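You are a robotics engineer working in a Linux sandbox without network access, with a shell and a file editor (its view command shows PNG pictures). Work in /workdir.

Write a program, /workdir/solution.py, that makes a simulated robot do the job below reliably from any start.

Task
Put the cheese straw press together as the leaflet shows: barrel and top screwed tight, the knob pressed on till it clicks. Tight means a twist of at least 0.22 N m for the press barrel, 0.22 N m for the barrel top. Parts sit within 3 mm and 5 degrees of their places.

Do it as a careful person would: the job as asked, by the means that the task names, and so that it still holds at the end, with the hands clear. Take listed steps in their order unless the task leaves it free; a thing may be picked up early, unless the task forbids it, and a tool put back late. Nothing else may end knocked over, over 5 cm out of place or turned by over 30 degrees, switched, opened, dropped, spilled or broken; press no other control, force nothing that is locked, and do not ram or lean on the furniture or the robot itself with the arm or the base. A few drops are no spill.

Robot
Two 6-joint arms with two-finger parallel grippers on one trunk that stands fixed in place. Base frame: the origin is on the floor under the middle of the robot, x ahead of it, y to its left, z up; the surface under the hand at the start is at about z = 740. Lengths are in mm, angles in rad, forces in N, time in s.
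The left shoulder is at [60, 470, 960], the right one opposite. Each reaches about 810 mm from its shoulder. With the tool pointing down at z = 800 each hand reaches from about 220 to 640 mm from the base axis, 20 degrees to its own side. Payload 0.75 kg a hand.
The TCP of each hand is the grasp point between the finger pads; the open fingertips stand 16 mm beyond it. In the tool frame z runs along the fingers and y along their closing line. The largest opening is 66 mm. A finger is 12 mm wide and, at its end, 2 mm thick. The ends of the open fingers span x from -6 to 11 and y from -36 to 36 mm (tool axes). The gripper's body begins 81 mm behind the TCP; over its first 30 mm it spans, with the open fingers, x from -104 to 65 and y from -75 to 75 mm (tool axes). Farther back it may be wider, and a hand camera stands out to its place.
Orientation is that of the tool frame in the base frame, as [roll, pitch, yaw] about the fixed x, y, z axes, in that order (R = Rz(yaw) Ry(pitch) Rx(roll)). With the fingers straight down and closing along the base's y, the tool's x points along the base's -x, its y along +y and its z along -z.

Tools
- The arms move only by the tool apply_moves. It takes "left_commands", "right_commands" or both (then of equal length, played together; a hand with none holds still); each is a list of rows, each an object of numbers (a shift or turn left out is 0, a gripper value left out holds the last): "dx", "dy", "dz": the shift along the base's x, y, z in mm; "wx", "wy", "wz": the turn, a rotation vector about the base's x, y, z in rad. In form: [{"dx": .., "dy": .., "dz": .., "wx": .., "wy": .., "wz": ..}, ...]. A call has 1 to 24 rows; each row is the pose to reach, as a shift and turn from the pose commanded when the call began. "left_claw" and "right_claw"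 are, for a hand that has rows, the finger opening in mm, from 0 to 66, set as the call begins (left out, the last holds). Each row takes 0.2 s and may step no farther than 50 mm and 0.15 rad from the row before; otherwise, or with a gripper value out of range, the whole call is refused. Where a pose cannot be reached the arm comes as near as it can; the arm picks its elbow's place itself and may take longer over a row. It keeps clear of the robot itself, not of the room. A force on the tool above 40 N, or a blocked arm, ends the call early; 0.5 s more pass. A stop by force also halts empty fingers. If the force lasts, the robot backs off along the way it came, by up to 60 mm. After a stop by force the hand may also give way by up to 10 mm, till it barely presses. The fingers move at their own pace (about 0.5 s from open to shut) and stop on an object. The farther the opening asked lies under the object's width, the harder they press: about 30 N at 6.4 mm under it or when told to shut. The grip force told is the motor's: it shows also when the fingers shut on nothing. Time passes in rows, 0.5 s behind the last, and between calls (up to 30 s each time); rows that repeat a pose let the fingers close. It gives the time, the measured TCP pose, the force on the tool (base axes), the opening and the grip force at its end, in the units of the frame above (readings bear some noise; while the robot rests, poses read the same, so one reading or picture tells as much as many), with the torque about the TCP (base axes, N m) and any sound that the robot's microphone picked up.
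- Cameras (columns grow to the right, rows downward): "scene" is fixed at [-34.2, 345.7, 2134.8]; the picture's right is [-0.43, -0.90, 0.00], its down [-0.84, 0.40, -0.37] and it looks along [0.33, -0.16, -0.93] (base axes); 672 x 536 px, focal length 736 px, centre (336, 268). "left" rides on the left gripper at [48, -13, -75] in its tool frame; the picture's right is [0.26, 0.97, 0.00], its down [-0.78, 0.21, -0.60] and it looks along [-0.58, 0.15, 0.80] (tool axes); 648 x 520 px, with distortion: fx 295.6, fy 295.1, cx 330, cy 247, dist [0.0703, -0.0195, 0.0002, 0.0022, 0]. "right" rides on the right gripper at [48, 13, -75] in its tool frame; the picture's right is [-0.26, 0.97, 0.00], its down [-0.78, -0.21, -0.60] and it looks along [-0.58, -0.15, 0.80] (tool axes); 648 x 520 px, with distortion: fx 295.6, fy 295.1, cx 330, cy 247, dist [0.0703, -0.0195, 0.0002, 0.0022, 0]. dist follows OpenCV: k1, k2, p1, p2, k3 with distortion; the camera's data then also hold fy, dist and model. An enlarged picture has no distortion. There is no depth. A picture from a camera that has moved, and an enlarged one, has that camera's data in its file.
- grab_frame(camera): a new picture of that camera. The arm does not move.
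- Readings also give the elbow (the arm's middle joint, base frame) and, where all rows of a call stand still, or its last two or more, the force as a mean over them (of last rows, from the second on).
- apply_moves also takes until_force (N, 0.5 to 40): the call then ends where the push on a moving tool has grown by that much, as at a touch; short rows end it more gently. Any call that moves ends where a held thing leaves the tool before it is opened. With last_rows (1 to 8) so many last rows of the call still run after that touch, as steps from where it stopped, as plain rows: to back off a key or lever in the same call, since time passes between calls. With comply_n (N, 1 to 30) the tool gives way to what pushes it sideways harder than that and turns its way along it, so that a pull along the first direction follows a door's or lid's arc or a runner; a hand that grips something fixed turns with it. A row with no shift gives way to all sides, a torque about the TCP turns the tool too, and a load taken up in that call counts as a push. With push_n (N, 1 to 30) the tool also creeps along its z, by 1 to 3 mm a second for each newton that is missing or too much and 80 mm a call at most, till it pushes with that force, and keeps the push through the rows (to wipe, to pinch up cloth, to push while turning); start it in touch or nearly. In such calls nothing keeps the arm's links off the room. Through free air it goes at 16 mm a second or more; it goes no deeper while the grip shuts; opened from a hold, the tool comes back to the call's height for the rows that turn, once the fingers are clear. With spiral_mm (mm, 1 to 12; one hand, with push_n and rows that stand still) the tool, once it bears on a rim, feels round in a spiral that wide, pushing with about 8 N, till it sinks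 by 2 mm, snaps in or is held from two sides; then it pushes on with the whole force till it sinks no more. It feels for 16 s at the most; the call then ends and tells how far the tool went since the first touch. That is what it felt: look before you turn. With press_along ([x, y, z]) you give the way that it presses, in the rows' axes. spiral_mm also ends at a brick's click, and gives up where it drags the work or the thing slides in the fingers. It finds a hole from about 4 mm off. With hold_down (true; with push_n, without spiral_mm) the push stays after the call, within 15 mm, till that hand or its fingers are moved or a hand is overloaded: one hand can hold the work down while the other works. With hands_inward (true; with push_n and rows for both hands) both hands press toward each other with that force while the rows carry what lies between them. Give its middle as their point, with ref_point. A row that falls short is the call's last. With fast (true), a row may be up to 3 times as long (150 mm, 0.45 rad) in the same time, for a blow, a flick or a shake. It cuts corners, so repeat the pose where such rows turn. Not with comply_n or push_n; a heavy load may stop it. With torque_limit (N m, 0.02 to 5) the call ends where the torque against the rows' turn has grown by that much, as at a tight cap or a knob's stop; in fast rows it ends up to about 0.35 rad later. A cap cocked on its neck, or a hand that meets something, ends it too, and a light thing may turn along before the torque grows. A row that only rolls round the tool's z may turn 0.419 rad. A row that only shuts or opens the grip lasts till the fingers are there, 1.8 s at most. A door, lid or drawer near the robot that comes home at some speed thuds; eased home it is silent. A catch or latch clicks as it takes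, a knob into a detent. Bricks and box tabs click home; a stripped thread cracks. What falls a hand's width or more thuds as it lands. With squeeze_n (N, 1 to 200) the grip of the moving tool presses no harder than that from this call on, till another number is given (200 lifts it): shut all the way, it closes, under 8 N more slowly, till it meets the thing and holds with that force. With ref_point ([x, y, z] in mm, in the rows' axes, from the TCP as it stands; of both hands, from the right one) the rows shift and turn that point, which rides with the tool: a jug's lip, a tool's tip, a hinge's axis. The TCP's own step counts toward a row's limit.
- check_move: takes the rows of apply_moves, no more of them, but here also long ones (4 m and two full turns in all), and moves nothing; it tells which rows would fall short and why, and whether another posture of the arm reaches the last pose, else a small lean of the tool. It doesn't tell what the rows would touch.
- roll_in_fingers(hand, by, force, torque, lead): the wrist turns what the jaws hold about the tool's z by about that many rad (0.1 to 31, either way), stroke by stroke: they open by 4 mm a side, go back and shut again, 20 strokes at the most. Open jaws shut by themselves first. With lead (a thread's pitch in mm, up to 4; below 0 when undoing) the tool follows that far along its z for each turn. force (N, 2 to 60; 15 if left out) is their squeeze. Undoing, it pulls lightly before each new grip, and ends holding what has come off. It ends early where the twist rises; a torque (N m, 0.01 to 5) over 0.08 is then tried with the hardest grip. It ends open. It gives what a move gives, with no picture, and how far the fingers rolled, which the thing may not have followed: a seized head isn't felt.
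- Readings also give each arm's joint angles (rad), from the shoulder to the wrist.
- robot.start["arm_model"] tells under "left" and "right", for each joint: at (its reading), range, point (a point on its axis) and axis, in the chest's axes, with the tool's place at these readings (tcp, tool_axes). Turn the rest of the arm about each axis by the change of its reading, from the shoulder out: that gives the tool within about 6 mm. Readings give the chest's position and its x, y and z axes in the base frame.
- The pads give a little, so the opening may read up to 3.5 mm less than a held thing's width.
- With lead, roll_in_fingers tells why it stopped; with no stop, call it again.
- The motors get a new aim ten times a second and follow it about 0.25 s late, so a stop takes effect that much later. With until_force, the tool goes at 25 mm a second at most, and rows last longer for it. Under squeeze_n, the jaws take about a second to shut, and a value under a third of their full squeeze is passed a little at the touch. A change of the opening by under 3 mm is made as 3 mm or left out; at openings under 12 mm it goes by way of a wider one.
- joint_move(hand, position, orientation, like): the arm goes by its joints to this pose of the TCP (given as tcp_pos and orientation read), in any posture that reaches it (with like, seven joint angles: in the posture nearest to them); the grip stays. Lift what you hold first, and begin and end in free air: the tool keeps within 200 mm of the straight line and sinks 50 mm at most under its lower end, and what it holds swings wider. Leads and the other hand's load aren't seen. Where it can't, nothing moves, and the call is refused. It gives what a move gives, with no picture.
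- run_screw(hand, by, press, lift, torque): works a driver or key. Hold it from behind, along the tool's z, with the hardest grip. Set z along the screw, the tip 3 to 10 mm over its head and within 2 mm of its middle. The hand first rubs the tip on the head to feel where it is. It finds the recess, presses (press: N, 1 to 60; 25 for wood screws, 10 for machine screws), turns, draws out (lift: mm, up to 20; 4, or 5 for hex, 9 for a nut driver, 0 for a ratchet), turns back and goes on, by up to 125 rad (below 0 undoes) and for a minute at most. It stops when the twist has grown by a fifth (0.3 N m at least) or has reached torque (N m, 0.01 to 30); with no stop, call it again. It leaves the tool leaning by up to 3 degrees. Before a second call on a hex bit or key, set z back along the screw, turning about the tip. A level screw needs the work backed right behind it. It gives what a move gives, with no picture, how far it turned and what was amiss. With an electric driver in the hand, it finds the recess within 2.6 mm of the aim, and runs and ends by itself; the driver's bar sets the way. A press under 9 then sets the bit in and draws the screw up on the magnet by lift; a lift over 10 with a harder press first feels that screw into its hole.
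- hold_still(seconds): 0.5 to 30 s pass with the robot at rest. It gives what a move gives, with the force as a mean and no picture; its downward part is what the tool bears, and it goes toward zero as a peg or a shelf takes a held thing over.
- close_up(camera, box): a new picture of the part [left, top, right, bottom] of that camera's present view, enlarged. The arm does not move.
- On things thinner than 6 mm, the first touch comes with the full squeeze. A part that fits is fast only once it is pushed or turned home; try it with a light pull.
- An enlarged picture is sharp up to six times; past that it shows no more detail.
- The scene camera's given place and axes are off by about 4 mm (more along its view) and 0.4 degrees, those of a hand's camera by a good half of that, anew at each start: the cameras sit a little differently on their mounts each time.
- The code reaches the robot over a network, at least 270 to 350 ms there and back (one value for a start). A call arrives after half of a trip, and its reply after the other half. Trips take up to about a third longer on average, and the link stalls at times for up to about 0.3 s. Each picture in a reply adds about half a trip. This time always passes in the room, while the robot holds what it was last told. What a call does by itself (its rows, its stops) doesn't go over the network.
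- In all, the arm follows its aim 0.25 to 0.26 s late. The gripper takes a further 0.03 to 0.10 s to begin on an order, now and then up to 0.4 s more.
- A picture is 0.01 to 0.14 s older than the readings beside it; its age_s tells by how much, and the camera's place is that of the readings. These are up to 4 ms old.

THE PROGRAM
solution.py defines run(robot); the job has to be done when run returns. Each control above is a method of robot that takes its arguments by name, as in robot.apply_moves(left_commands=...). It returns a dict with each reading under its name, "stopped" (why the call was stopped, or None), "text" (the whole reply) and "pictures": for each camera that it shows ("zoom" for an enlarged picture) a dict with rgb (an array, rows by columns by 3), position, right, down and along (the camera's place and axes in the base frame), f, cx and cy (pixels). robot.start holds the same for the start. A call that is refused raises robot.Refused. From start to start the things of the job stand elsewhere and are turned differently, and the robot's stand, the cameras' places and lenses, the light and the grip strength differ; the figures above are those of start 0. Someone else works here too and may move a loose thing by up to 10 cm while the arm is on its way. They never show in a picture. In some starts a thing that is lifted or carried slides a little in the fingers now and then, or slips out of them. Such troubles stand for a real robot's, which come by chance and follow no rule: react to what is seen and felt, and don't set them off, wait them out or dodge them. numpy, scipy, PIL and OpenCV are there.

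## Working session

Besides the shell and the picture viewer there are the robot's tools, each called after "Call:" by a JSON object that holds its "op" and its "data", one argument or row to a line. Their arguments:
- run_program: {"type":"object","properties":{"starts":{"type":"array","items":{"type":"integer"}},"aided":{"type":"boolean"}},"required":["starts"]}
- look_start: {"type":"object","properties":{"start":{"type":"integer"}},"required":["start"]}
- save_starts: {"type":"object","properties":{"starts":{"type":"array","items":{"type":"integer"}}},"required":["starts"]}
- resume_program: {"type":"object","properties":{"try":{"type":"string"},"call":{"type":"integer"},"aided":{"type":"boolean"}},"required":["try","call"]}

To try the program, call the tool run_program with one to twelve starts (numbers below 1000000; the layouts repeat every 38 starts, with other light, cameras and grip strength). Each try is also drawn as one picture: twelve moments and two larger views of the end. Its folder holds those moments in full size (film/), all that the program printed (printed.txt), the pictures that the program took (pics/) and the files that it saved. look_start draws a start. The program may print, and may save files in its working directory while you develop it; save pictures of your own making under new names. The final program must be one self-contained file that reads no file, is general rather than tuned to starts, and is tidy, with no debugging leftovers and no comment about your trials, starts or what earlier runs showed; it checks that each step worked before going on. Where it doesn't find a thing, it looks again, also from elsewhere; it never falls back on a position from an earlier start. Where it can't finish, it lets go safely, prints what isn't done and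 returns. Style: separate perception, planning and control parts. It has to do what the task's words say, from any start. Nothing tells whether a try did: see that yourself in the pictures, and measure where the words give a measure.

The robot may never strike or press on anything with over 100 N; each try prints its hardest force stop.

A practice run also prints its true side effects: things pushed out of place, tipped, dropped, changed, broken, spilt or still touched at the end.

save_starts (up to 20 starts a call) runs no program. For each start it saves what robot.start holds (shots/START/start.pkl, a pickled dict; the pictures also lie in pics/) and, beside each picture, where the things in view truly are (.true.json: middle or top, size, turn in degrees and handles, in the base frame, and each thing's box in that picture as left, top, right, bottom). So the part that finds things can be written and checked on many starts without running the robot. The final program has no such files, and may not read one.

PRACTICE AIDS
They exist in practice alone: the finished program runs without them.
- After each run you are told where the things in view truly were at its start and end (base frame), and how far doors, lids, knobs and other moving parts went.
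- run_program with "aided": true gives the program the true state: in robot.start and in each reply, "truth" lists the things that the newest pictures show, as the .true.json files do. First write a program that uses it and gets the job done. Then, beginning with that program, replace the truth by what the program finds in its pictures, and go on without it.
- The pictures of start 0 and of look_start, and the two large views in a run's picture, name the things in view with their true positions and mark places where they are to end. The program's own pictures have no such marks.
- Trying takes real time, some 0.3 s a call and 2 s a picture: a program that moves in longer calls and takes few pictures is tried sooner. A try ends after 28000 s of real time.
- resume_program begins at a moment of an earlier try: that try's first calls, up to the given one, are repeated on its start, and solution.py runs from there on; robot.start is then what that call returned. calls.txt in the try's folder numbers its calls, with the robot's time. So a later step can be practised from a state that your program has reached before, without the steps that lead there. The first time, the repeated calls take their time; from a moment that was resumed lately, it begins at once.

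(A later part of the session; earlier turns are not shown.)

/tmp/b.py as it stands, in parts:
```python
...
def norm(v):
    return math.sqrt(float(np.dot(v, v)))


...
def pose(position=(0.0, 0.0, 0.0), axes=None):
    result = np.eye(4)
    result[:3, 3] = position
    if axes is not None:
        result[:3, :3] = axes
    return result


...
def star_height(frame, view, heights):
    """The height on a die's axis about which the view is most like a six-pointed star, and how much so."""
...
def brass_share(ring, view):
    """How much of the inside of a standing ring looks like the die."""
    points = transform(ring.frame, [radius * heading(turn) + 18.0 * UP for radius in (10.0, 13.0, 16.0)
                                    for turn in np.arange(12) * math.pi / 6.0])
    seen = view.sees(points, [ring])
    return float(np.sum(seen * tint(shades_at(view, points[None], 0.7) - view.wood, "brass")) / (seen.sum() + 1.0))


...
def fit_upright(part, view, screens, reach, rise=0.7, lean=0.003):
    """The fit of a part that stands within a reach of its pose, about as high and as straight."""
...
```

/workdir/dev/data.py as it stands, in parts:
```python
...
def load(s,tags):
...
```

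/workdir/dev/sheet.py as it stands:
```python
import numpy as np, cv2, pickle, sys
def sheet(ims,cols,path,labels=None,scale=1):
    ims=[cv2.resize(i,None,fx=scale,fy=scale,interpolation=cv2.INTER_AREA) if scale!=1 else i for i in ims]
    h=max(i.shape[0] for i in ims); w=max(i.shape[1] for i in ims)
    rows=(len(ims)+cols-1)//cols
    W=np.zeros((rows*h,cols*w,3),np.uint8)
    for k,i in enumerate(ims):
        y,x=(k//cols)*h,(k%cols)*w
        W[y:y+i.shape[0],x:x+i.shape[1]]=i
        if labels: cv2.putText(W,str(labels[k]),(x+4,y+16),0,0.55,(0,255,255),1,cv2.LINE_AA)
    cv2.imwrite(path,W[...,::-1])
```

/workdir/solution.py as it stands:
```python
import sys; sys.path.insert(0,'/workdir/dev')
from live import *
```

```bash
cd /workdir && ls runs | tail -30; ls runs/047_start79/fits | head -80; cat dev/sh.py
```

```text
040_start77
041_start78
041_start79
041_start80
041_start81
041_start84
041_start86
041_start87
041_start91
042_start79
042_start84
042_start86
042_start87
042_start91
043_start57
043_start76
044_start57
044_start76
045_start57
045_start76
045_start79
045_start84
046_start76
047_start79
047_start82
047_start83
047_start84
047_start85
047_start87
047_start91
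025_find_x.pkl
027_refit_ring.pkl
031_still_ring.pkl
035_fit_held_ring.pkl
037_fit_held_ring.pkl
045_refit_ring.pkl
047_refit_die.pkl
052_still_die.pkl
057_fit_held_die.pkl
058_fit_upright_ring.pkl
065_fit_upright_ring.pkl
098_fit_upright_ring.pkl
129_fit_upright_ring.pkl
160_fit_upright_ring.pkl
194_fit_upright_ring.pkl
223_fit_upright_ring.pkl
253_fit_upright_ring.pkl
285_fit_upright_ring.pkl
322_fit_upright_ring.pkl
324_refit_barrel.pkl
327_still_barrel.pkl
332_fit_held_barrel.pkl
333_fit_upright_ring.pkl
343_fit_on_axis_barrel.pkl
343_fit_upright_barrel.pkl
343_fit_upright_ring.pkl
358_fit_upright_barrel.pkl
374_fit_upright_barrel.pkl
419_fit_upright_barrel.pkl
461_fit_upright_barrel.pkl
474_fit_held_barrel.pkl
485_fit_held_barrel.pkl
498_fit_on_axis_barrel.pkl
498_fit_upright_barrel.pkl
498_fit_upright_ring.pkl
501_refit_plunger.pkl
503_still_plunger.pkl
507_fit_held_plunger.pkl
509_fit_held_plunger.pkl
520_refit_plunger.pkl
525_still_plunger.pkl
530_fit_held_plunger.pkl
531_fit_upright_barrel.pkl
543_fit_on_axis_plunger.pkl
543_fit_upright_barrel.pkl
545_refit_yoke.pkl
548_still_yoke.pkl
553_fit_held_yoke.pkl
554_fit_upright_barrel.pkl
564_fit_on_axis_yoke.pkl
564_fit_upright_barrel.pkl
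566_refit_top.pkl
569_still_top.pkl
578_fit_on_axis_top.pkl
578_fit_upright_barrel.pkl
578_fit_upright_top.pkl
580_find_x.pkl
582_refit_top.pkl
584_still_top.pkl
589_fit_held_top.pkl
590_fit_upright_barrel.pkl
598_fit_on_axis_top.pkl
598_fit_upright_barrel.pkl
598_fit_upright_top.pkl
618_fit_upright_top.pkl
633_fit_upright_top.pkl
683_fit_upright_top.pkl
717_fit_upright_top.pkl
725_fit_on_axis_top.pkl
725_fit_upright_barrel.pkl
725_fit_upright_top.pkl
727_refit_collar.pkl
730_still_collar.pkl
735_fit_held_collar.pkl
736_fit_upright_top.pkl
747_fit_on_axis_collar.pkl
747_fit_upright_top.pkl
750_refit_knob.pkl
755_still_knob.pkl
759_fit_held_knob.pkl
"""python dev/sh.py RUN pattern... -> /tmp/s.png contact sheet"""
import sys,glob,cv2,os
from sheet import sheet
d=sorted(glob.glob('/workdir/runs/%s'%(sys.argv[1] if '_' in sys.argv[1] else sys.argv[1]+'_*')))[-1]
fs=[f for p in sys.argv[2:] for f in sorted(glob.glob(d+'/'+p))]
ims=[cv2.resize(cv2.imread(f),(648,520),interpolation=cv2.INTER_AREA)[...,::-1] for f in fs]
n=len(ims); cols=min(n,2) if n<=4 else 3 if n<=9 else 4
sheet(ims,cols,'/tmp/s.png',[os.path.basename(f) for f in fs],scale=0.85 if n<=4 else 0.7 if n<=9 else 0.55)
```

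```bash
cd /workdir && cat > dev/cock3.py <<'E'
from live import *
import live
for d in sys.argv[1:]:
  for f in sorted(glob.glob('/workdir/runs/%s/fits/*fit_upright_ring*'%d)):
    name,a,k,tr=pickle.load(open(f,'rb')); part,view,screens,reach=a[:4]
    if not tr or 'die' not in tr or 'ring' not in tr or any(s.name=='barrel' for s in screens): continue
    ring=fit_upright(part,view,screens,reach).part; site=np.append(ring.at(36)[:2],part.frame[2,3])
    floor=site+15.5*UP
    live._print(f[-45:],[s.name for s in screens],site,tr['die']['centre'],tr['die']['tilt'],star_height(pose(floor),view,np.arange(-7.0,30.0)),'%.2f'%brass_share(ring,view))
E
python dev/cock3.py 047_start79 047_start84 047_start91 047_start87 047_start83| cut -c1-200; python dev/sh.py 047_start79 'f065*' 'f098*' 'f285*' 'f322*'; grep -n "seat_die" -B2 -A14 runs/047_start79/solution.py 2>/dev/null | head
```

```text
uns/047_start79/fits/058_fit_upright_ring.pkl ['die'] [411.1 189.1 738.6] [446.0, 242.0, 800.0] 0 (np.float64(24.0), np.float32(0.07649539)) 0.00
uns/047_start79/fits/065_fit_upright_ring.pkl ['die'] [410.2 186.7 738.6] [405.0, 188.0, 759.0] 0 (np.float64(-3.0), np.float32(0.8855607)) 0.97
uns/047_start79/fits/098_fit_upright_ring.pkl ['die'] [410.1 187.9 738.6] [405.0, 188.0, 759.0] 0 (np.float64(0.0), np.float32(0.8760349)) 0.97
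uns/047_start79/fits/129_fit_upright_ring.pkl ['die'] [412.2 186.9 738.6] [408.0, 187.0, 759.0] 0 (np.float64(1.0), np.float32(0.88413346)) 0.97
uns/047_start79/fits/160_fit_upright_ring.pkl ['die'] [411.7 187.9 738.6] [407.0, 188.0, 759.0] 0 (np.float64(0.0), np.float32(0.84314096)) 0.97
uns/047_start79/fits/194_fit_upright_ring.pkl ['die'] [412.  187.3 738.6] [408.0, 188.0, 759.0] 0 (np.float64(2.0), np.float32(0.8426354)) 0.97
uns/047_start79/fits/223_fit_upright_ring.pkl ['die'] [412.5 187.  738.6] [408.0, 187.0, 759.0] 0 (np.float64(1.0), np.float32(0.84252113)) 0.97
uns/047_start79/fits/253_fit_upright_ring.pkl ['die'] [413.3 186.6 738.6] [409.0, 187.0, 759.0] 0 (np.float64(0.0), np.float32(0.8551532)) 0.97
uns/047_start79/fits/285_fit_upright_ring.pkl ['die'] [413.6 186.3 738.6] [409.0, 186.0, 759.0] 0 (np.float64(1.0), np.float32(0.86283594)) 0.97
uns/047_start79/fits/322_fit_upright_ring.pkl ['die'] [413.1 186.3 738.6] [408.0, 186.0, 759.0] 0 (np.float64(1.0), np.float32(0.8912737)) 0.97
uns/047_start79/fits/343_fit_upright_ring.pkl ['die'] [412.  186.4 738.6] [408.0, 187.0, 759.0] 0 (np.float64(1.0), np.float32(0.24219523)) 0.26
uns/047_start79/fits/498_fit_upright_ring.pkl ['die'] [401.3 186.  738.6] [396.0, 187.0, 759.0] 0 (np.float64(2.0), np.float32(0.19293943)) 0.37
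uns/047_start84/fits/056_fit_upright_ring.pkl ['die'] [449.5 180.  738.4] [485.0, 233.0, 799.0] 0 (np.float64(25.0), np.float32(0.09470776)) 0.00
uns/047_start84/fits/066_fit_upright_ring.pkl ['die'] [446.4 174.4 738.4] [443.0, 177.0, 759.0] 0 (np.float64(-1.0), np.float32(0.86929023)) 0.97
uns/047_start84/fits/101_fit_upright_ring.pkl ['die'] [449.  175.9 738.4] [445.0, 179.0, 759.0] 0 (np.float64(-4.0), np.float32(0.8146408)) 0.97
uns/047_start84/fits/133_fit_upright_ring.pkl ['die'] [449.2 176.5 738.4] [445.0, 179.0, 759.0] 0 (np.float64(-1.0), np.float32(0.8657291)) 0.97
uns/047_start84/fits/165_fit_upright_ring.pkl ['die'] [449.4 177.4 738.4] [446.0, 179.0, 759.0] 0 (np.float64(-1.0), np.float32(0.8610715)) 0.97
uns/047_start84/fits/198_fit_upright_ring.pkl ['die'] [450.3 176.3 738.4] [447.0, 179.0, 759.0] 0 (np.float64(0.0), np.float32(0.82498384)) 0.97
uns/047_start84/fits/228_fit_upright_ring.pkl ['die'] [451.5 175.7 738.4] [448.0, 178.0, 759.0] 0 (np.float64(-1.0), np.float32(0.8383539)) 0.97
uns/047_start84/fits/257_fit_upright_ring.pkl ['die'] [450.9 175.8 738.4] [447.0, 178.0, 759.0] 0 (np.float64(-2.0), np.float32(0.8436132)) 0.97
uns/047_start84/fits/288_fit_upright_ring.pkl ['die'] [451.2 175.7 738.4] [448.0, 178.0, 759.0] 0 (np.float64(0.0), np.float32(0.82903165)) 0.97
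uns/047_start84/fits/319_fit_upright_ring.pkl ['die'] [451.5 175.3 738.4] [448.0, 178.0, 759.0] 0 (np.float64(0.0), np.float32(0.84344935)) 0.97
uns/047_start84/fits/340_fit_upright_ring.pkl ['die'] [451.  175.2 738.4] [448.0, 178.0, 759.0] 0 (np.float64(3.0), np.float32(0.1646851)) 0.05
uns/047_start84/fits/498_fit_upright_ring.pkl ['die'] [437.1 174.6 738.4] [434.0, 177.0, 759.0] 0 (np.float64(6.0), np.float32(0.15227409)) 0.21
uns/047_start91/fits/059_fit_upright_ring.pkl ['die'] [395.6 160.9 739.6] [441.0, 210.0, 800.0] 1 (np.float64(26.0), np.float32(0.08420378)) 0.00
uns/047_start91/fits/069_fit_upright_ring.pkl ['die'] [396.9 161.  739.6] [397.0, 162.0, 759.0] 0 (np.float64(0.0), np.float32(0.91253483)) 0.97
uns/047_start91/fits/100_fit_upright_ring.pkl ['die'] [396.8 160.9 739.6] [397.0, 162.0, 759.0] 0 (np.float64(0.0), np.float32(0.9278498)) 0.97
uns/047_start91/fits/133_fit_upright_ring.pkl ['die'] [397.  160.6 739.6] [397.0, 162.0, 759.0] 0 (np.float64(-2.0), np.float32(0.93473685)) 0.97
uns/047_start91/fits/163_fit_upright_ring.pkl ['die'] [397.  160.6 739.6] [397.0, 162.0, 759.0] 0 (np.float64(-3.0), np.float32(0.9309241)) 0.97
uns/047_start91/fits/201_fit_upright_ring.pkl ['die'] [396.8 160.9 739.6] [397.0, 163.0, 759.0] 0 (np.float64(5.0), np.float32(0.11270103)) 0.08
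uns/047_start91/fits/335_fit_upright_ring.pkl ['die'] [392.3 157.4 739.6] [393.0, 159.0, 759.0] 0 (np.float64(-1.0), np.float32(0.18205974)) 0.10
uns/047_start87/fits/056_fit_upright_ring.pkl ['die'] [411.7  93.6 739.2] [392.0, 192.0, 746.0] 0 (np.float64(25.0), np.float32(0.05916209)) 0.00
uns/047_start87/fits/069_fit_upright_ring.pkl ['die'] [411.8  93.4 739.2] [454.0, 138.0, 800.0] 1 (np.float64(24.0), np.float32(0.09673964)) 0.00
uns/047_start87/fits/076_fit_upright_ring.pkl ['die'] [411.6  93.7 739.2] [409.0, 92.0, 759.0] 0 (np.float64(-1.0), np.float32(0.86568886)) 0.97
uns/047_start87/fits/131_fit_upright_ring.pkl ['die'] [411.5  93.3 739.2] [409.0, 92.0, 759.0] 0 (np.float64(-1.0), np.float32(0.918788)) 0.97
uns/047_start87/fits/187_fit_upright_ring.pkl ['die'] [411.3  93.1 739.2] [408.0, 91.0, 759.0] 0 (np.float64(4.0), np.float32(0.16152774)) 0.06
uns/047_start87/fits/336_fit_upright_ring.pkl ['die'] [400.7 112.2 739.2] [398.0, 112.0, 759.0] 0 (np.float64(-7.0), np.float32(0.2460841)) 0.23
uns/047_start83/fits/110_fit_upright_ring.pkl ['die'] [434.9 158.9 740.2] [482.0, 205.0, 801.0] 2 (np.float64(24.0), np.float32(0.126331)) 0.00
uns/047_start83/fits/119_fit_upright_ring.pkl ['die'] [435.5 158.7 740.2] [439.0, 156.0, 768.0] 31 (np.float64(1.0), np.float32(0.29815775)) 0.93
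uns/047_start83/fits/146_fit_upright_ring.pkl ['die'] [432.8 161.3 740.2] [436.0, 159.0, 768.0] 30 (np.float64(-1.0), np.float32(0.3814942)) 0.93
uns/047_start83/fits/175_fit_upright_ring.pkl ['die'] [431.3 162.1 740.2] [435.0, 159.0, 768.0] 31 (np.float64(0.0), np.float32(0.3346565)) 0.94
uns/047_start83/fits/200_fit_upright_ring.pkl ['die'] [433.5 161.7 740.2] [437.0, 159.0, 768.0] 31 (np.float64(0.0), np.float32(0.29008022)) 0.92
uns/047_start83/fits/231_fit_upright_ring.pkl ['die'] [433.5 160.8 740.2] [437.0, 158.0, 768.0] 40 (np.float64(6.0), np.float32(0.073388495)) 0.71
uns/047_start83/fits/260_fit_upright_ring.pkl ['die'] [429.3 165.4 740.2] [433.0, 162.0, 768.0] 40 (np.float64(6.0), np.float32(0.0707189)) 0.70
uns/047_start83/fits/289_fit_upright_ring.pkl ['die'] [429.1 164.  740.2] [433.0, 161.0, 768.0] 41 (np.float64(-7.0), np.float32(0.058609266)) 0.77
uns/047_start83/fits/318_fit_upright_ring.pkl ['die'] [432.7 164.2 740.2] [437.0, 161.0, 768.0] 44 (np.float64(-5.0), np.float32(0.107763425)) 0.77
uns/047_start83/fits/348_fit_upright_ring.pkl ['die'] [431.3 163.1 740.2] [435.0, 161.0, 768.0] 38 (np.float64(4.0), np.float32(0.068458095)) 0.73
uns/047_start83/fits/376_fit_upright_ring.pkl ['die'] [428.6 167.8 740.2] [432.0, 165.0, 768.0] 39 (np.float64(3.0), np.float32(0.07169954)) 0.73
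uns/047_start83/fits/404_fit_upright_ring.pkl ['die'] [429.  166.9 740.2] [433.0, 164.0, 768.0] 39 (np.float64(6.0), np.float32(0.06422686)) 0.71
uns/047_start83/fits/430_fit_upright_ring.pkl ['die'] [432.8 166.5 740.2] [437.0, 164.0, 769.0] 47 (np.float64(-2.0), np.float32(0.056013837)) 0.78
uns/047_start83/fits/456_fit_upright_ring.pkl ['die'] [435.3 165.5 740.2] [439.0, 163.0, 768.0] 40 (np.float64(6.0), np.float32(0.0562157)) 0.72
uns/047_start83/fits/480_fit_upright_ring.pkl ['die'] [436.  164.9 740.2] [439.0, 162.0, 768.0] 39 (np.float64(6.0), np.float32(0.07313422)) 0.72
uns/047_start83/fits/506_fit_upright_ring.pkl ['die'] [435.  166.3 740.2] [438.0, 164.0, 768.0] 38 (np.float64(4.0), np.float32(0.074584335)) 0.73
uns/047_start83/fits/534_fit_upright_ring.pkl ['die'] [434.2 166.9 740.2] [438.0, 164.0, 768.0] 39 (np.float64(5.0), np.float32(0.061649483)) 0.71
uns/047_start83/fits/564_fit_upright_ring.pkl ['die'] [430.3 167.5 740.2] [434.0, 165.0, 768.0] 39 (np.float64(4.0), np.float32(0.07540884)) 0.70
uns/047_start83/fits/590_fit_upright_ring.pkl ['die'] [430.6 170.5 740.2] [434.0, 168.0, 768.0] 38 (np.float64(3.0), np.float32(0.064070046)) 0.70
uns/047_start83/fits/619_fit_upright_ring.pkl ['die'] [430.8 169.4 740.2] [435.0, 167.0, 768.0] 39 (np.float64(-7.0), np.float32(0.06561437)) 0.72
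uns/047_start83/fits/649_fit_upright_ring.pkl ['die'] [433.3 169.3 740.2] [437.0, 167.0, 768.0] 41 (np.float64(-7.0), np.float32(0.09935455)) 0.75
uns/047_start83/fits/680_fit_upright_ring.pkl ['die'] [432.5 168.7 740.2] [436.0, 166.0, 768.0] 40 (np.float64(-7.0), np.float32(0.061779335)) 0.72
uns/047_start83/fits/706_fit_upright_ring.pkl ['die'] [434.  168.2 740.2] [438.0, 166.0, 768.0] 38 (np.float64(-7.0), np.float32(0.06904655)) 0.71
uns/047_start83/fits/735_fit_upright_ring.pkl ['die'] [431.5 169.4 740.2] [436.0, 166.0, 768.0] 41 (np.float64(-7.0), np.float32(0.066229835)) 0.74
uns/047_start83/fits/758_fit_upright_ring.pkl ['die'] [433.  168.2 740.2] [437.0, 166.0, 768.0] 39 (np.float64(6.0), np.float32(0.06363195)) 0.72
uns/047_start83/fits/792_fit_upright_ring.pkl ['die'] [429.2 170.  740.2] [433.0, 167.0, 768.0] 40 (np.float64(4.0), np.float32(0.07143444)) 0.70
uns/047_start83/fits/821_fit_upright_ring.pkl ['die'] [429.4 172.6 740.2] [433.0, 170.0, 768.0] 38 (np.float64(-7.0), np.float32(0.07638595)) 0.71
uns/047_start83/fits/850_fit_upright_ring.pkl ['die'] [431.6 168.2 740.2] [435.0, 166.0, 768.0] 42 (np.float64(-7.0), np.float32(0.11523152)) 0.78
uns/047_start83/fits/879_fit_upright_ring.pkl ['die'] [432.9 170.6 740.2] [437.0, 168.0, 768.0] 42 (np.float64(-7.0), np.float32(0.09274506)) 0.76
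```

View /tmp/s.png

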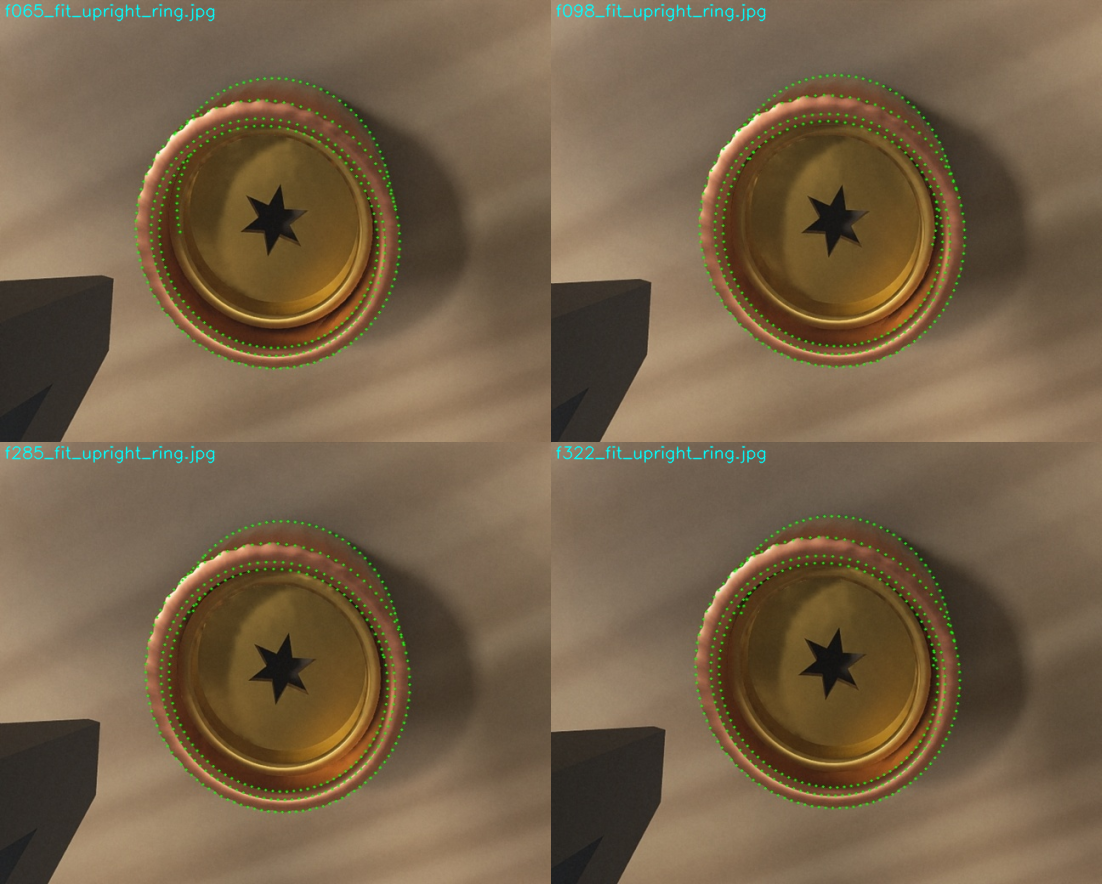

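```bash
cd /workdir && ls runs/047_start79 | grep -v '^f[0-9]' ; sed -n 1,75p runs/047_start79/log.txt | cut -c1-170 | sed -n 30,75p; cat runs/047_start79/printed.txt; cat dev/stub.py; grep -n "def shades_at" -A22 src/*.py
```

```text
calls.txt
film
film.png
fits
log.txt
pics
printed.txt
solution.py
 122 #60   line_up left [-0.   0.4 -0.4] F [ 1.2 -0.9  0.9] Mz 0.00 op 46.6
 124 #61   advance left z 791 [0.8 0.  0.3] [0.] F [0.1 0.9 9.4] Mz -0.08 op 46.6
 130 #65 fit_upright ring 0.37/0.36 [411.  186.9 737.6] err [ 5.9 -1.1 -2.4] tilt 0.0/0 0.0s
 130 #65 fit_upright ring 0.60/0.60 [410.3 186.8 738. ] err [ 5.3 -1.2 -2. ] tilt 0.0/0 0.0s
 130 #65 >>> The die is cocked in the ring; pushing it flat.
 140 #69   line_up left [-0.5  0.5 -0.5] F [-2.1  1.7  0.8] Mz 0.01 op 0.0
 142 #70   advance left z 800 [-0.1 -0.8 -2.4] [2.] F [ 0.7 -0.4  1.6] Mz -0.02 op 0.0
 143 #71   advance left z 794 [ 0.2 -0.2 -2.3] [2.] F [ 0.1 -0.2  1.9] Mz 0.03 op 0.0
 145 #72   advance left z 788 [ 0.2 -1.2 -0.8] [2.] F [ 1.1 -0.7  2.2] Mz -0.02 op 0.0
 147 #73   advance left z 782 [-0.7 -0.  -0.5] [2.] F [ 1.4 -0.8  1.9] Mz 0.01 op 0.0
 149 #74   advance left z 776 [-0.1 -0.6 -1.5] [2.] F [-3.9  2.4  1.5] Mz 0.00 op 0.0
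 151 #75   advance left z 770 [ 1.4 -1.9  3. ] [2.] F [-0.2 -0.7  7.6] Mz 0.03 op 0.0
 157 #78   line_up left [-0.1 -0.1  1.2] F [ 0.9 -1.   1.9] Mz -0.06 op 0.0
 159 #79   advance left z 800 [-0.3  0.3 -1.3] [2.] F [-1.6  0.8  1.7] Mz -0.03 op 0.0
 161 #80   advance left z 794 [ 0.6 -0.4 -1.6] [2.] F [-1.1  0.7  1.6] Mz -0.02 op 0.0
 163 #81   advance left z 788 [ 0.7 -0.3 -0.7] [2.] F [ 0.8 -0.3  1.7] Mz -0.02 op 0.0
 165 #82   advance left z 782 [-0.1 -0.5 -1.9] [2.] F [ 0.2 -0.   1.3] Mz -0.01 op 0.0
 167 #83   advance left z 776 [ 0.1 -0.4 -1.9] [2.] F [ 0.9 -0.6  1.8] Mz 0.00 op 0.0
 168 #84   advance left z 770 [ 0.1 -0.7  0.9] [2.] F [-1.1  1.2 10.3] Mz 0.03 op 0.0
 179 #89   line_up left [ 2.2 -0.4  1.7] F [ 1.6 -0.7  1.7] Mz 0.02 op 0.0
 181 #90   advance left z 800 [-0.2  0.7 -4.7] [2.] F [ 1.8 -1.   1.6] Mz 0.02 op 0.0
 183 #91   advance left z 794 [ 1.  -0.6 -3.1] [2.] F [-0.1 -0.1  1.6] Mz 0.01 op 0.0
 185 #92   advance left z 788 [ 0.9  0.2 -5.1] [2.] F [-1.3  1.2  1.2] Mz 0.01 op 0.0
 186 #93   advance left z 782 [-0.7  0.7 -4.5] [2.] F [0.5 0.1 1.5] Mz -0.01 op 0.0
 188 #94   advance left z 776 [ 0.3  0.  -3.8] [2.] F [-3.   2.   1.6] Mz -0.02 op 0.0
 190 #95   advance left z 770 [ 1.4 -0.9  1. ] [2.] F [-4.2  3.5  7.4] Mz 0.03 op 0.0
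 194 #98 fit_upright ring 0.47/0.47 [410.1 187.9 738.1] err [ 5.1 -1.1 -1.9] tilt 0.0/0 0.0s
 194 #98 fit_upright ring 0.62/0.62 [410.1 187.9 738.1] err [ 5.1 -1.1 -1.9] tilt 0.0/0 0.0s
 194 #98 >>> The die is cocked in the ring; pushing it flat.
 204 #102   line_up left [ 0.5  0.  -0.4] F [ 0.7 -0.7  1.7] Mz -0.07 op 0.0
 206 #103   advance left z 800 [ 0.4 -0.2 -2. ] [2.] F [ 0.7 -0.2  1.6] Mz 0.01 op 0.0
 207 #104   advance left z 794 [ 0.5 -0.4 -1.9] [2.] F [-0.1  0.1  1.7] Mz -0.01 op 0.0
 209 #105   advance left z 788 [ 0.7 -0.8 -1.4] [2.] F [ 1.1 -1.1  1.6] Mz 0.00 op 0.0
 211 #106   advance left z 782 [ 0.2  0.2 -1.7] [2.] F [ 0.2 -0.4  1.7] Mz 0.01 op 0.0
 213 #107   advance left z 776 [ 0.5 -0.1 -0.8] [2.] F [ 1.4 -0.7  2. ] Mz 0.03 op 0.0
 215 #108   advance left z 770 [0.5 0.  0.9] [2.] F [-0.5  0.7  8.8] Mz -0.03 op 0.0
 223 #112   line_up left [ 0.1  0.4 -0.9] F [-0.1 -0.2  1.9] Mz 0.00 op 0.0
 225 #113   advance left z 800 [-0.5  0.2 -1.7] [2.] F [ 1.  -0.8  2. ] Mz 0.02 op 0.0
 227 #114   advance left z 794 [-0.8  0.3 -1.3] [2.] F [ 0.1 -0.3  1.6] Mz -0.01 op 0.0
 229 #115   advance left z 788 [-0.3  0.2 -1.1] [2.] F [ 0.5 -0.5  1.8] Mz 0.04 op 0.0
 231 #116   advance left z 782 [ 0.   0.2 -1.4] [2.] F [ 0.9 -0.6  1.8] Mz -0.01 op 0.0
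 233 #117   advance left z 776 [-0.6  0.2 -3.1] [2.] F [ 1.2 -1.4  1.5] Mz -0.04 op 0.0
 235 #118   advance left z 770 [ 2.  -1.3  1. ] [2.] F [-5.5  3.8  6.5] Mz 0.03 op 0.0
 239 #120   line_up left [-0.2  0.7  0.7] F [-0.9  0.3  1.9] Mz 0.02 op 0.0
 241 #121   advance left z 800 [ 0.6  0.1 -0.9] [2.] F [-0.7  0.8  1.6] Mz -0.01 op 0.0
 243 #122   advance left z 794 [-0.6 -0.4 -3.2] [2.] F [-1.4  0.8  1.3] Mz 0.02 op 0.0
 130 The die is cocked in the ring; pushing it flat.
 194 The die is cocked in the ring; pushing it flat.
 254 The die is cocked in the ring; pushing it flat.
 314 The die is cocked in the ring; pushing it flat.
 371 Trouble with the die: the die stays cocked in the ring.
 378 The die is cocked in the ring; pushing it flat.
 432 The die is cocked in the ring; pushing it flat.
 488 The die is cocked in the ring; pushing it flat.
 549 The die is cocked in the ring; pushing it flat.
 613 Trouble with the die: the die stays cocked in the ring.
 984 The barrel is tight at 0.36 N m.
1159 Trouble with the top: the left hand was stopped: stopped in row 6 (left hand): the held thing left the tool.
1479 The top is tight at 0.36 N m.
1658 The press is put together.
1663 cpu 33 calls 805 MB 236
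import sys; sys.path.insert(0,'/workdir/dev')
from live import *
src/45_finding.py:34:def shades_at(view, points, blur):
src/45_finding.py-35-    level = level_for(blur * view.scale_at(points.reshape(-1, 3).mean(axis=0)))
src/45_finding.py-36-    return sample(view.shades(level), view.project(points) / 2.0 ** level)
src/45_finding.py-37-
src/45_finding.py-38-
src/45_finding.py-39-def wood_shades(views):
src/45_finding.py-40-    """The shades of the table's wood, as each camera shows them."""
src/45_finding.py-41-    grid = table_grid(TABLE_Z, (300.0, -300.0), (700.0, 640.0), 12.0)
src/45_finding.py-42-    samples = {}
src/45_finding.py-43-    for view in views:
src/45_finding.py-44-        samples.setdefault(view.camera, []).append(shades_at(view, grid, 2.0)[view.sees(grid)])
src/45_finding.py-45-    return {camera: np.median(np.concatenate(found), axis=0) for camera, found in samples.items()}
src/45_finding.py-46-
src/45_finding.py-47-
src/45_finding.py-48-def table_map(views, grid, measure, behind=None):
src/45_finding.py-49-    """The mean over the views of a measure of their shades, on a level grid, and where none sees it."""
src/45_finding.py-50-    total, count = np.zeros(grid.shape[:2]), np.zeros(grid.shape[:2])
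src/45_finding.py-51-    for view in views:
src/45_finding.py-52-        seen = view.sees(grid)
src/45_finding.py-53-        if behind is not None:
src/45_finding.py-54-            seen &= behind(view.eye + (grid - view.eye) * (view.eye[2] - TABLE_Z) / (view.eye[2] - grid[0, 0, 2]))
src/45_finding.py-55-        if seen.any():
src/45_finding.py-56-            level = level_for(2.0 * view.scale_at(grid[seen].mean(axis=0)))
```

```bash
cd /workdir && cat runs/047_start79/solution.py
```

```text
import sys; sys.path.insert(0,'/workdir/dev')
from live import *
import live
N=int(os.getcwd().split('start')[-1])
if N in (82,83,85):
    _sink=Press.sink
    def sink(s,tool,seat,feel):
        if s.arm.held.name=='die' and not ST.get('cocked'):
            ST['cocked']=1; arm=s.arm
            t=shifted(tool,(seat.let_go+{82:5,83:7,85:4}[N])*UP); p=transform(t,PAD)
            t=pose(p,rotation(t[:3,1]*{82:0.35,83:0.5,85:-0.28}[N]))@shifted(t,-p)
            arm.glide(shifted(t,12*UP)); arm.advance(t,-UP); return True
        return _sink(s,tool,seat,feel)
    Press.sink=sink
    _add=Press.add
    def add(s,part,again):
        _add(s,part,again)
        if part.name=='die': log('END',TR.get('die')); raise SystemExit
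    Press.add=add
def run(robot):
    try: live.run(robot)
    except SystemExit: pass
```

```bash
cd /workdir && python - <<'E'
import sys; sys.path.insert(0,'dev')
from live import *
import live
n=0;runs=set()
for f in sorted(glob.glob('/workdir/runs/0*/fits/*fit_upright_ring*')):
    try: name,a,k,tr=pickle.load(open(f,'rb'))
    except Exception as e: continue
    if not tr or 'die' not in tr or 'ring' not in tr: continue
    inring=norm(np.subtract(tr['die']['centre'],tr['ring']['centre']))<20
    if inring: runs.add(f.split('/')[3])
    if inring and tr['die']['tilt']>4 and '047_start83' not in f: live._print(f[13:],tr['die']['centre'],tr['die']['tilt'],tr['ring']['centre'])
live._print(len(runs))
E
grep -n '"die"' src/20_shapes.py src/55_grasps.py; grep -n '"ring"' -A3 src/20_shapes.py; grep -l "cocked" runs/*/printed.txt
```

```text
/042_start87/fits/168_fit_upright_ring.pkl [412.0, 95.0, 768.0] 31 [413.0, 95.0, 758.0]
/042_start87/fits/173_fit_upright_ring.pkl [412.0, 95.0, 768.0] 31 [413.0, 95.0, 758.0]
/042_start87/fits/256_fit_upright_ring.pkl [301.0, 147.0, 769.0] 32 [301.0, 146.0, 758.0]
/042_start87/fits/319_fit_upright_ring.pkl [301.0, 147.0, 769.0] 32 [301.0, 146.0, 758.0]
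/042_start87/fits/400_fit_upright_ring.pkl [427.0, 146.0, 769.0] 32 [428.0, 145.0, 758.0]
/042_start87/fits/451_fit_upright_ring.pkl [427.0, 146.0, 769.0] 32 [428.0, 145.0, 758.0]
/042_start87/fits/460_fit_upright_ring.pkl [427.0, 146.0, 768.0] 30 [427.0, 145.0, 758.0]
/042_start87/fits/478_fit_upright_ring.pkl [418.0, 148.0, 768.0] 29 [418.0, 148.0, 758.0]
/042_start87/fits/505_fit_upright_ring.pkl [412.0, 148.0, 768.0] 28 [412.0, 148.0, 758.0]
/042_start87/fits/515_fit_upright_ring.pkl [412.0, 148.0, 768.0] 28 [412.0, 148.0, 758.0]
/042_start87/fits/523_fit_upright_ring.pkl [411.0, 148.0, 768.0] 27 [412.0, 147.0, 758.0]
/042_start87/fits/535_fit_upright_ring.pkl [407.0, 149.0, 768.0] 27 [407.0, 149.0, 758.0]
/042_start87/fits/537_fit_upright_ring.pkl [407.0, 149.0, 768.0] 27 [407.0, 149.0, 758.0]
/042_start87/fits/539_fit_upright_ring.pkl [407.0, 149.0, 768.0] 27 [407.0, 149.0, 758.0]
/042_start87/fits/541_fit_upright_ring.pkl [407.0, 149.0, 768.0] 27 [407.0, 149.0, 758.0]
/042_start87/fits/543_fit_upright_ring.pkl [407.0, 149.0, 768.0] 27 [407.0, 149.0, 758.0]
/042_start87/fits/548_fit_upright_ring.pkl [407.0, 149.0, 768.0] 27 [407.0, 149.0, 758.0]
/042_start87/fits/550_fit_upright_ring.pkl [407.0, 149.0, 768.0] 27 [407.0, 149.0, 758.0]
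/042_start87/fits/552_fit_upright_ring.pkl [407.0, 149.0, 768.0] 27 [407.0, 149.0, 758.0]
/042_start87/fits/554_fit_upright_ring.pkl [407.0, 149.0, 768.0] 27 [407.0, 149.0, 758.0]
/042_start87/fits/559_fit_upright_ring.pkl [407.0, 149.0, 768.0] 27 [407.0, 149.0, 758.0]
/042_start87/fits/561_fit_upright_ring.pkl [407.0, 149.0, 768.0] 27 [407.0, 149.0, 758.0]
/042_start87/fits/563_fit_upright_ring.pkl [407.0, 149.0, 768.0] 27 [407.0, 149.0, 758.0]
/042_start87/fits/565_fit_upright_ring.pkl [407.0, 149.0, 768.0] 27 [407.0, 149.0, 758.0]
/042_start87/fits/570_fit_upright_ring.pkl [407.0, 149.0, 768.0] 27 [407.0, 149.0, 758.0]
/042_start87/fits/572_fit_upright_ring.pkl [407.0, 149.0, 768.0] 27 [407.0, 149.0, 758.0]
/042_start87/fits/574_fit_upright_ring.pkl [407.0, 149.0, 768.0] 27 [407.0, 149.0, 758.0]
/042_start87/fits/576_fit_upright_ring.pkl [407.0, 149.0, 768.0] 27 [407.0, 149.0, 758.0]
/042_start87/fits/581_fit_upright_ring.pkl [407.0, 149.0, 768.0] 27 [407.0, 149.0, 758.0]
/042_start87/fits/583_fit_upright_ring.pkl [407.0, 149.0, 768.0] 27 [407.0, 149.0, 758.0]
/042_start87/fits/585_fit_upright_ring.pkl [407.0, 149.0, 768.0] 27 [407.0, 149.0, 758.0]
/042_start87/fits/587_fit_upright_ring.pkl [407.0, 149.0, 768.0] 27 [407.0, 149.0, 758.0]
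/042_start87/fits/592_fit_upright_ring.pkl [407.0, 149.0, 768.0] 27 [407.0, 149.0, 758.0]
/042_start87/fits/594_fit_upright_ring.pkl [407.0, 149.0, 768.0] 27 [407.0, 149.0, 758.0]
/042_start87/fits/596_fit_upright_ring.pkl [407.0, 149.0, 768.0] 27 [407.0, 149.0, 758.0]
/042_start87/fits/598_fit_upright_ring.pkl [407.0, 149.0, 768.0] 27 [407.0, 149.0, 758.0]
71
src/20_shapes.py:168:    Shape("die", "brass", (0, 180, 90),
src/55_grasps.py:25:    "die": Grip(47.6, 14.0, (11.0, 13.0), 5.0, 1.0),
166:    Shape("ring", "copper", (0, 180, 90),
167-          [(25.5, 0), (29.3, 0), (29.3, 36), (26, 36), (24.5, 34.5), (24.5, 13), (18, 13), (18, 10), (25.5, 10)]),
168-    Shape("die", "brass", (0, 180, 90),
169-          [(0, 0), (22.7, 0), (23.8, 1.1), (23.8, 12), (20.6, 12), (20.6, 2.5), (0, 2.5)]),
runs/047_start79/printed.txt
runs/047_start83/printed.txt
runs/047_start84/printed.txt
runs/047_start91/printed.txt
```

```bash
cd /workdir && grep -n "" runs/042_start87/log.txt | awk -F'[# ]+' '{print}' | grep -n "#1[4-7][0-9] " | cut -d: -f3- | cut -c1-170 | head -50; sed -n 1,60p src/55_grasps.py
```

```text
 332 #140 fit_held ring 0.66/0.66 [500.9  69.3 790. ] err [ 2.9  1.4 -0. ] tilt 0.3/0 0.1s
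 332 #140   hold left [ 1.  -0.7 25.7] lean 0.1
 337 #142 fit_held ring 0.66/0.66 [410.2  93.1 782.6] err [ 3.3  1.1 -0.4] tilt 0.3/0 0.0s
 337 #142   hold left [ 1.  -0.7 25.7] lean 0.0
 339 #143   line_up left [0.4 1.4 0.3] F [ 1.  -0.8  1. ] Mz 0.00 op 57.4
 341 #144   advance left z 794 [-0.1  1.2 -1.1] [] F [0.1 0.1 1. ] Mz -0.01 op 57.4
 343 #145   advance left z 783 [-0.2  0.8 -1.1] [] F [ 1.1 -0.6  1.3] Mz 0.02 op 57.4
 345 #146   advance left z 774 [0.1 0.5 0.7] [1.5] F [-1.3  0.9  7.6] Mz 0.07 op 57.4
 350 #150 refit ring 0.65/0.65 [412.3  93.7 739.2] err [ 3.2  1.7 -0.8] tilt 0.5/0 0.2s
 350 #150 >>> The ring is in place.
 350 #150 plan_fitting_grasp die left 0.4 [ 0. 14.  0.] [ 0.8  0.6  1.5 -0.1  1.2 -0.7] 0.0s
 354 #152 refit die 0.59/0.59 [408.8 198.9 741.1] err [ 2.9  0.4 -3.9] tilt 4.9/13 0.2s
 354 #152 plan_fitting_grasp die left 0.3 [ 0. 14.  0.] [ 0.7  0.5  1.6 -0.   1.1 -0.8] 0.0s
 357 #153   line_up left [-0.3 -0.1  0. ] F [ 0.4 -0.5  2. ] Mz -0.01 op 66.1
 357 #154   still die True 0.58 [-0.3  0.5  1.9]
 360 #155   advance left z 764 [ 0.   0.6 -1.1] [] F [ 0.2 -0.7  1.9] Mz 0.01 op 66.1
 362 #156   grip left True 47.3 47.6 N 24.1
 367 #159 fit_held die 0.48/0.48 [457.1 140.5 795. ] err [ 3.2  1.3 -2. ] tilt 2.2/9 0.1s
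 367 #159   hold left [-0.2 -0.6 10.7] lean 2.0
 367 #160 fit_upright ring 0.63/0.63 [412.3  93.7 739.3] err [ 3.3  1.7 -0.7] tilt 0.0/0 0.0s
 373 #162   line_up left [-0.6  0.2 -1.7] F [-1.1  1.   0.4] Mz 0.01 op 47.3
 375 #163   advance left z 790 [-0.1 -0.2  2.8] [0.] F [-1.5  1.2  5.7] Mz 0.02 op 47.3
 377 #164   advance left z 790 [ 0.1 -0.4  2.7] [3.8] F [-3.   3.5 12.3] Mz -0.13 op 47.3
 382 #168 fit_upright ring 0.45/0.45 [415.4  96.4 739.1] err [ 2.4  1.4 -0.9] tilt 0.0/0 0.0s
 382 #168 fit_upright ring 0.61/0.61 [415.4  96.4 739.2] err [ 2.4  1.4 -0.8] tilt 0.0/0 0.0s
 382 #168 >>> Trouble with the die: the die does not sit right.
 382 #168 recover
 389 #173 fit_upright ring 0.44/0.44 [415.6  96.2 739.1] err [ 2.6  1.2 -0.9] tilt 0.0/0 0.0s
 389 #173 fit_upright ring 0.62/0.62 [415.5  96.3 739.1] err [ 2.5  1.3 -0.9] tilt 0.0/0 0.0s
 389 #173 plan_moving_grasp ring left 1.1 [ 0. 26.  0.] [0.8 0.7 1.3 0.  1.2 1.5] 0.4s
 396 #175 refit ring 0.59/0.59 [415.5  96.7 739. ] err [ 2.6  1.7 -1. ] tilt 0.1/0 0.2s
 396 #175 plan_moving_grasp ring left 1.0 [ 0. 26.  0.] [0.8 0.7 1.3 0.  1.2 1.5] 0.4s
 400 #176   line_up left [-0.4  0.9  0.2] F [ 0.8 -0.7  1.9] Mz -0.02 op 66.1
 400 #177   still ring True 0.65 [0.1 0.1 0.1]
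 403 #178   advance left z 774 [-0.6  1.  -0.3] [] F [ 0.4 -0.5  2. ] Mz -0.04 op 66.1
 404 #179   grip left True 57.4 58.6 N 24.4
# ======================================================================================
# Planning: grasps, and places to set parts down
# ======================================================================================

DOWN_REACH = (290.0, 524.0)
STAND_OFF, LIFT, BERTH = 70.0, 45.0, 20.0
STANDING_LEANS, LYING_LEANS = (0.0, 0.3, 0.55, 0.8, 1.0), (0.8, 0.95, 1.1, 1.25, 1.4)
ANY_LEANS = np.arange(0.4, 2.81, 0.2)


class Grip:
    """A part's width, and the heights on its axis at which the pads take it.

    There is one height for fitting it, some for moving it, and one for when it is upside down.
    Its weight is at the height of its balance.
    """

    def __init__(self, width, fitting, moving, balance, upturned=None, upturned_width=None):
        self.width, self.fitting, self.moving, self.balance = width, fitting, moving, balance
        self.upturned, self.upturned_width = upturned, upturned_width or width


GRIPS = {
    "ring": Grip(58.6, 27.0, (26.0, 20.0), 18.0, 9.0),
    "die": Grip(47.6, 14.0, (11.0, 13.0), 5.0, 1.0),
    "barrel": Grip(48.2, 100.0, (55.0, 40.0, 102.0), 57.0, 11.0),
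    "plunger": Grip(10.0, 130.0, (60.0, 35.0, 85.0, 115.0, 145.0), 60.0, 6.0, 40.2),
    "yoke": Grip(59.8, 9.5, (10.0, 11.5), 5.0),
    "top": Grip(58.0, 14.0, (12.0, 14.0), 10.0, 3.0),
    "collar": Grip(26.0, 15.0, (11.0, 13.5), 9.0),
    "knob": Grip(39.8, 25.0, (22.0,), 20.0, 3.0, 22.0),
}


class Aim:
    """A tool pose, the straight way (a shift) back from it, and what speaks against it.

    Once it is checked, it also has its arm, and the joints at the far end of that way.
    """

    def __init__(self, cost, tool, back, **notes):
        self.cost, self.tool, self.back, self.notes = cost, tool, back, notes
        self.arm = self.before = None


def posture_cost(joints, near):
    return (0.3 * travel_cost(near, joints) + 0.5 * abs(joints[3]) + 0.1 * abs(joints[5])
            + 2.0 * max(0.0, 0.75 - joints[2]) + 2.0 * max(0.0, 0.6 - abs(joints[4])))


def best_aim(arm, aims, space, shun=(), margin=0.4, usable=None):
    """The cheapest aim that the arm can go to through a space, best at some distance from things to shun."""
    ranked = cheapest_first((aim.cost + posture_cost(joints, arm.joints), aim, joints) for aim in aims
                            for joints in postures(arm.kin, aim.tool, arm.joints))
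    best = None
    for cost, aim, joints in ranked[:400]:
        if best is not None and cost >= best.cost:
            break
        if space.clearance([joints])[0] < margin:
            continue
```

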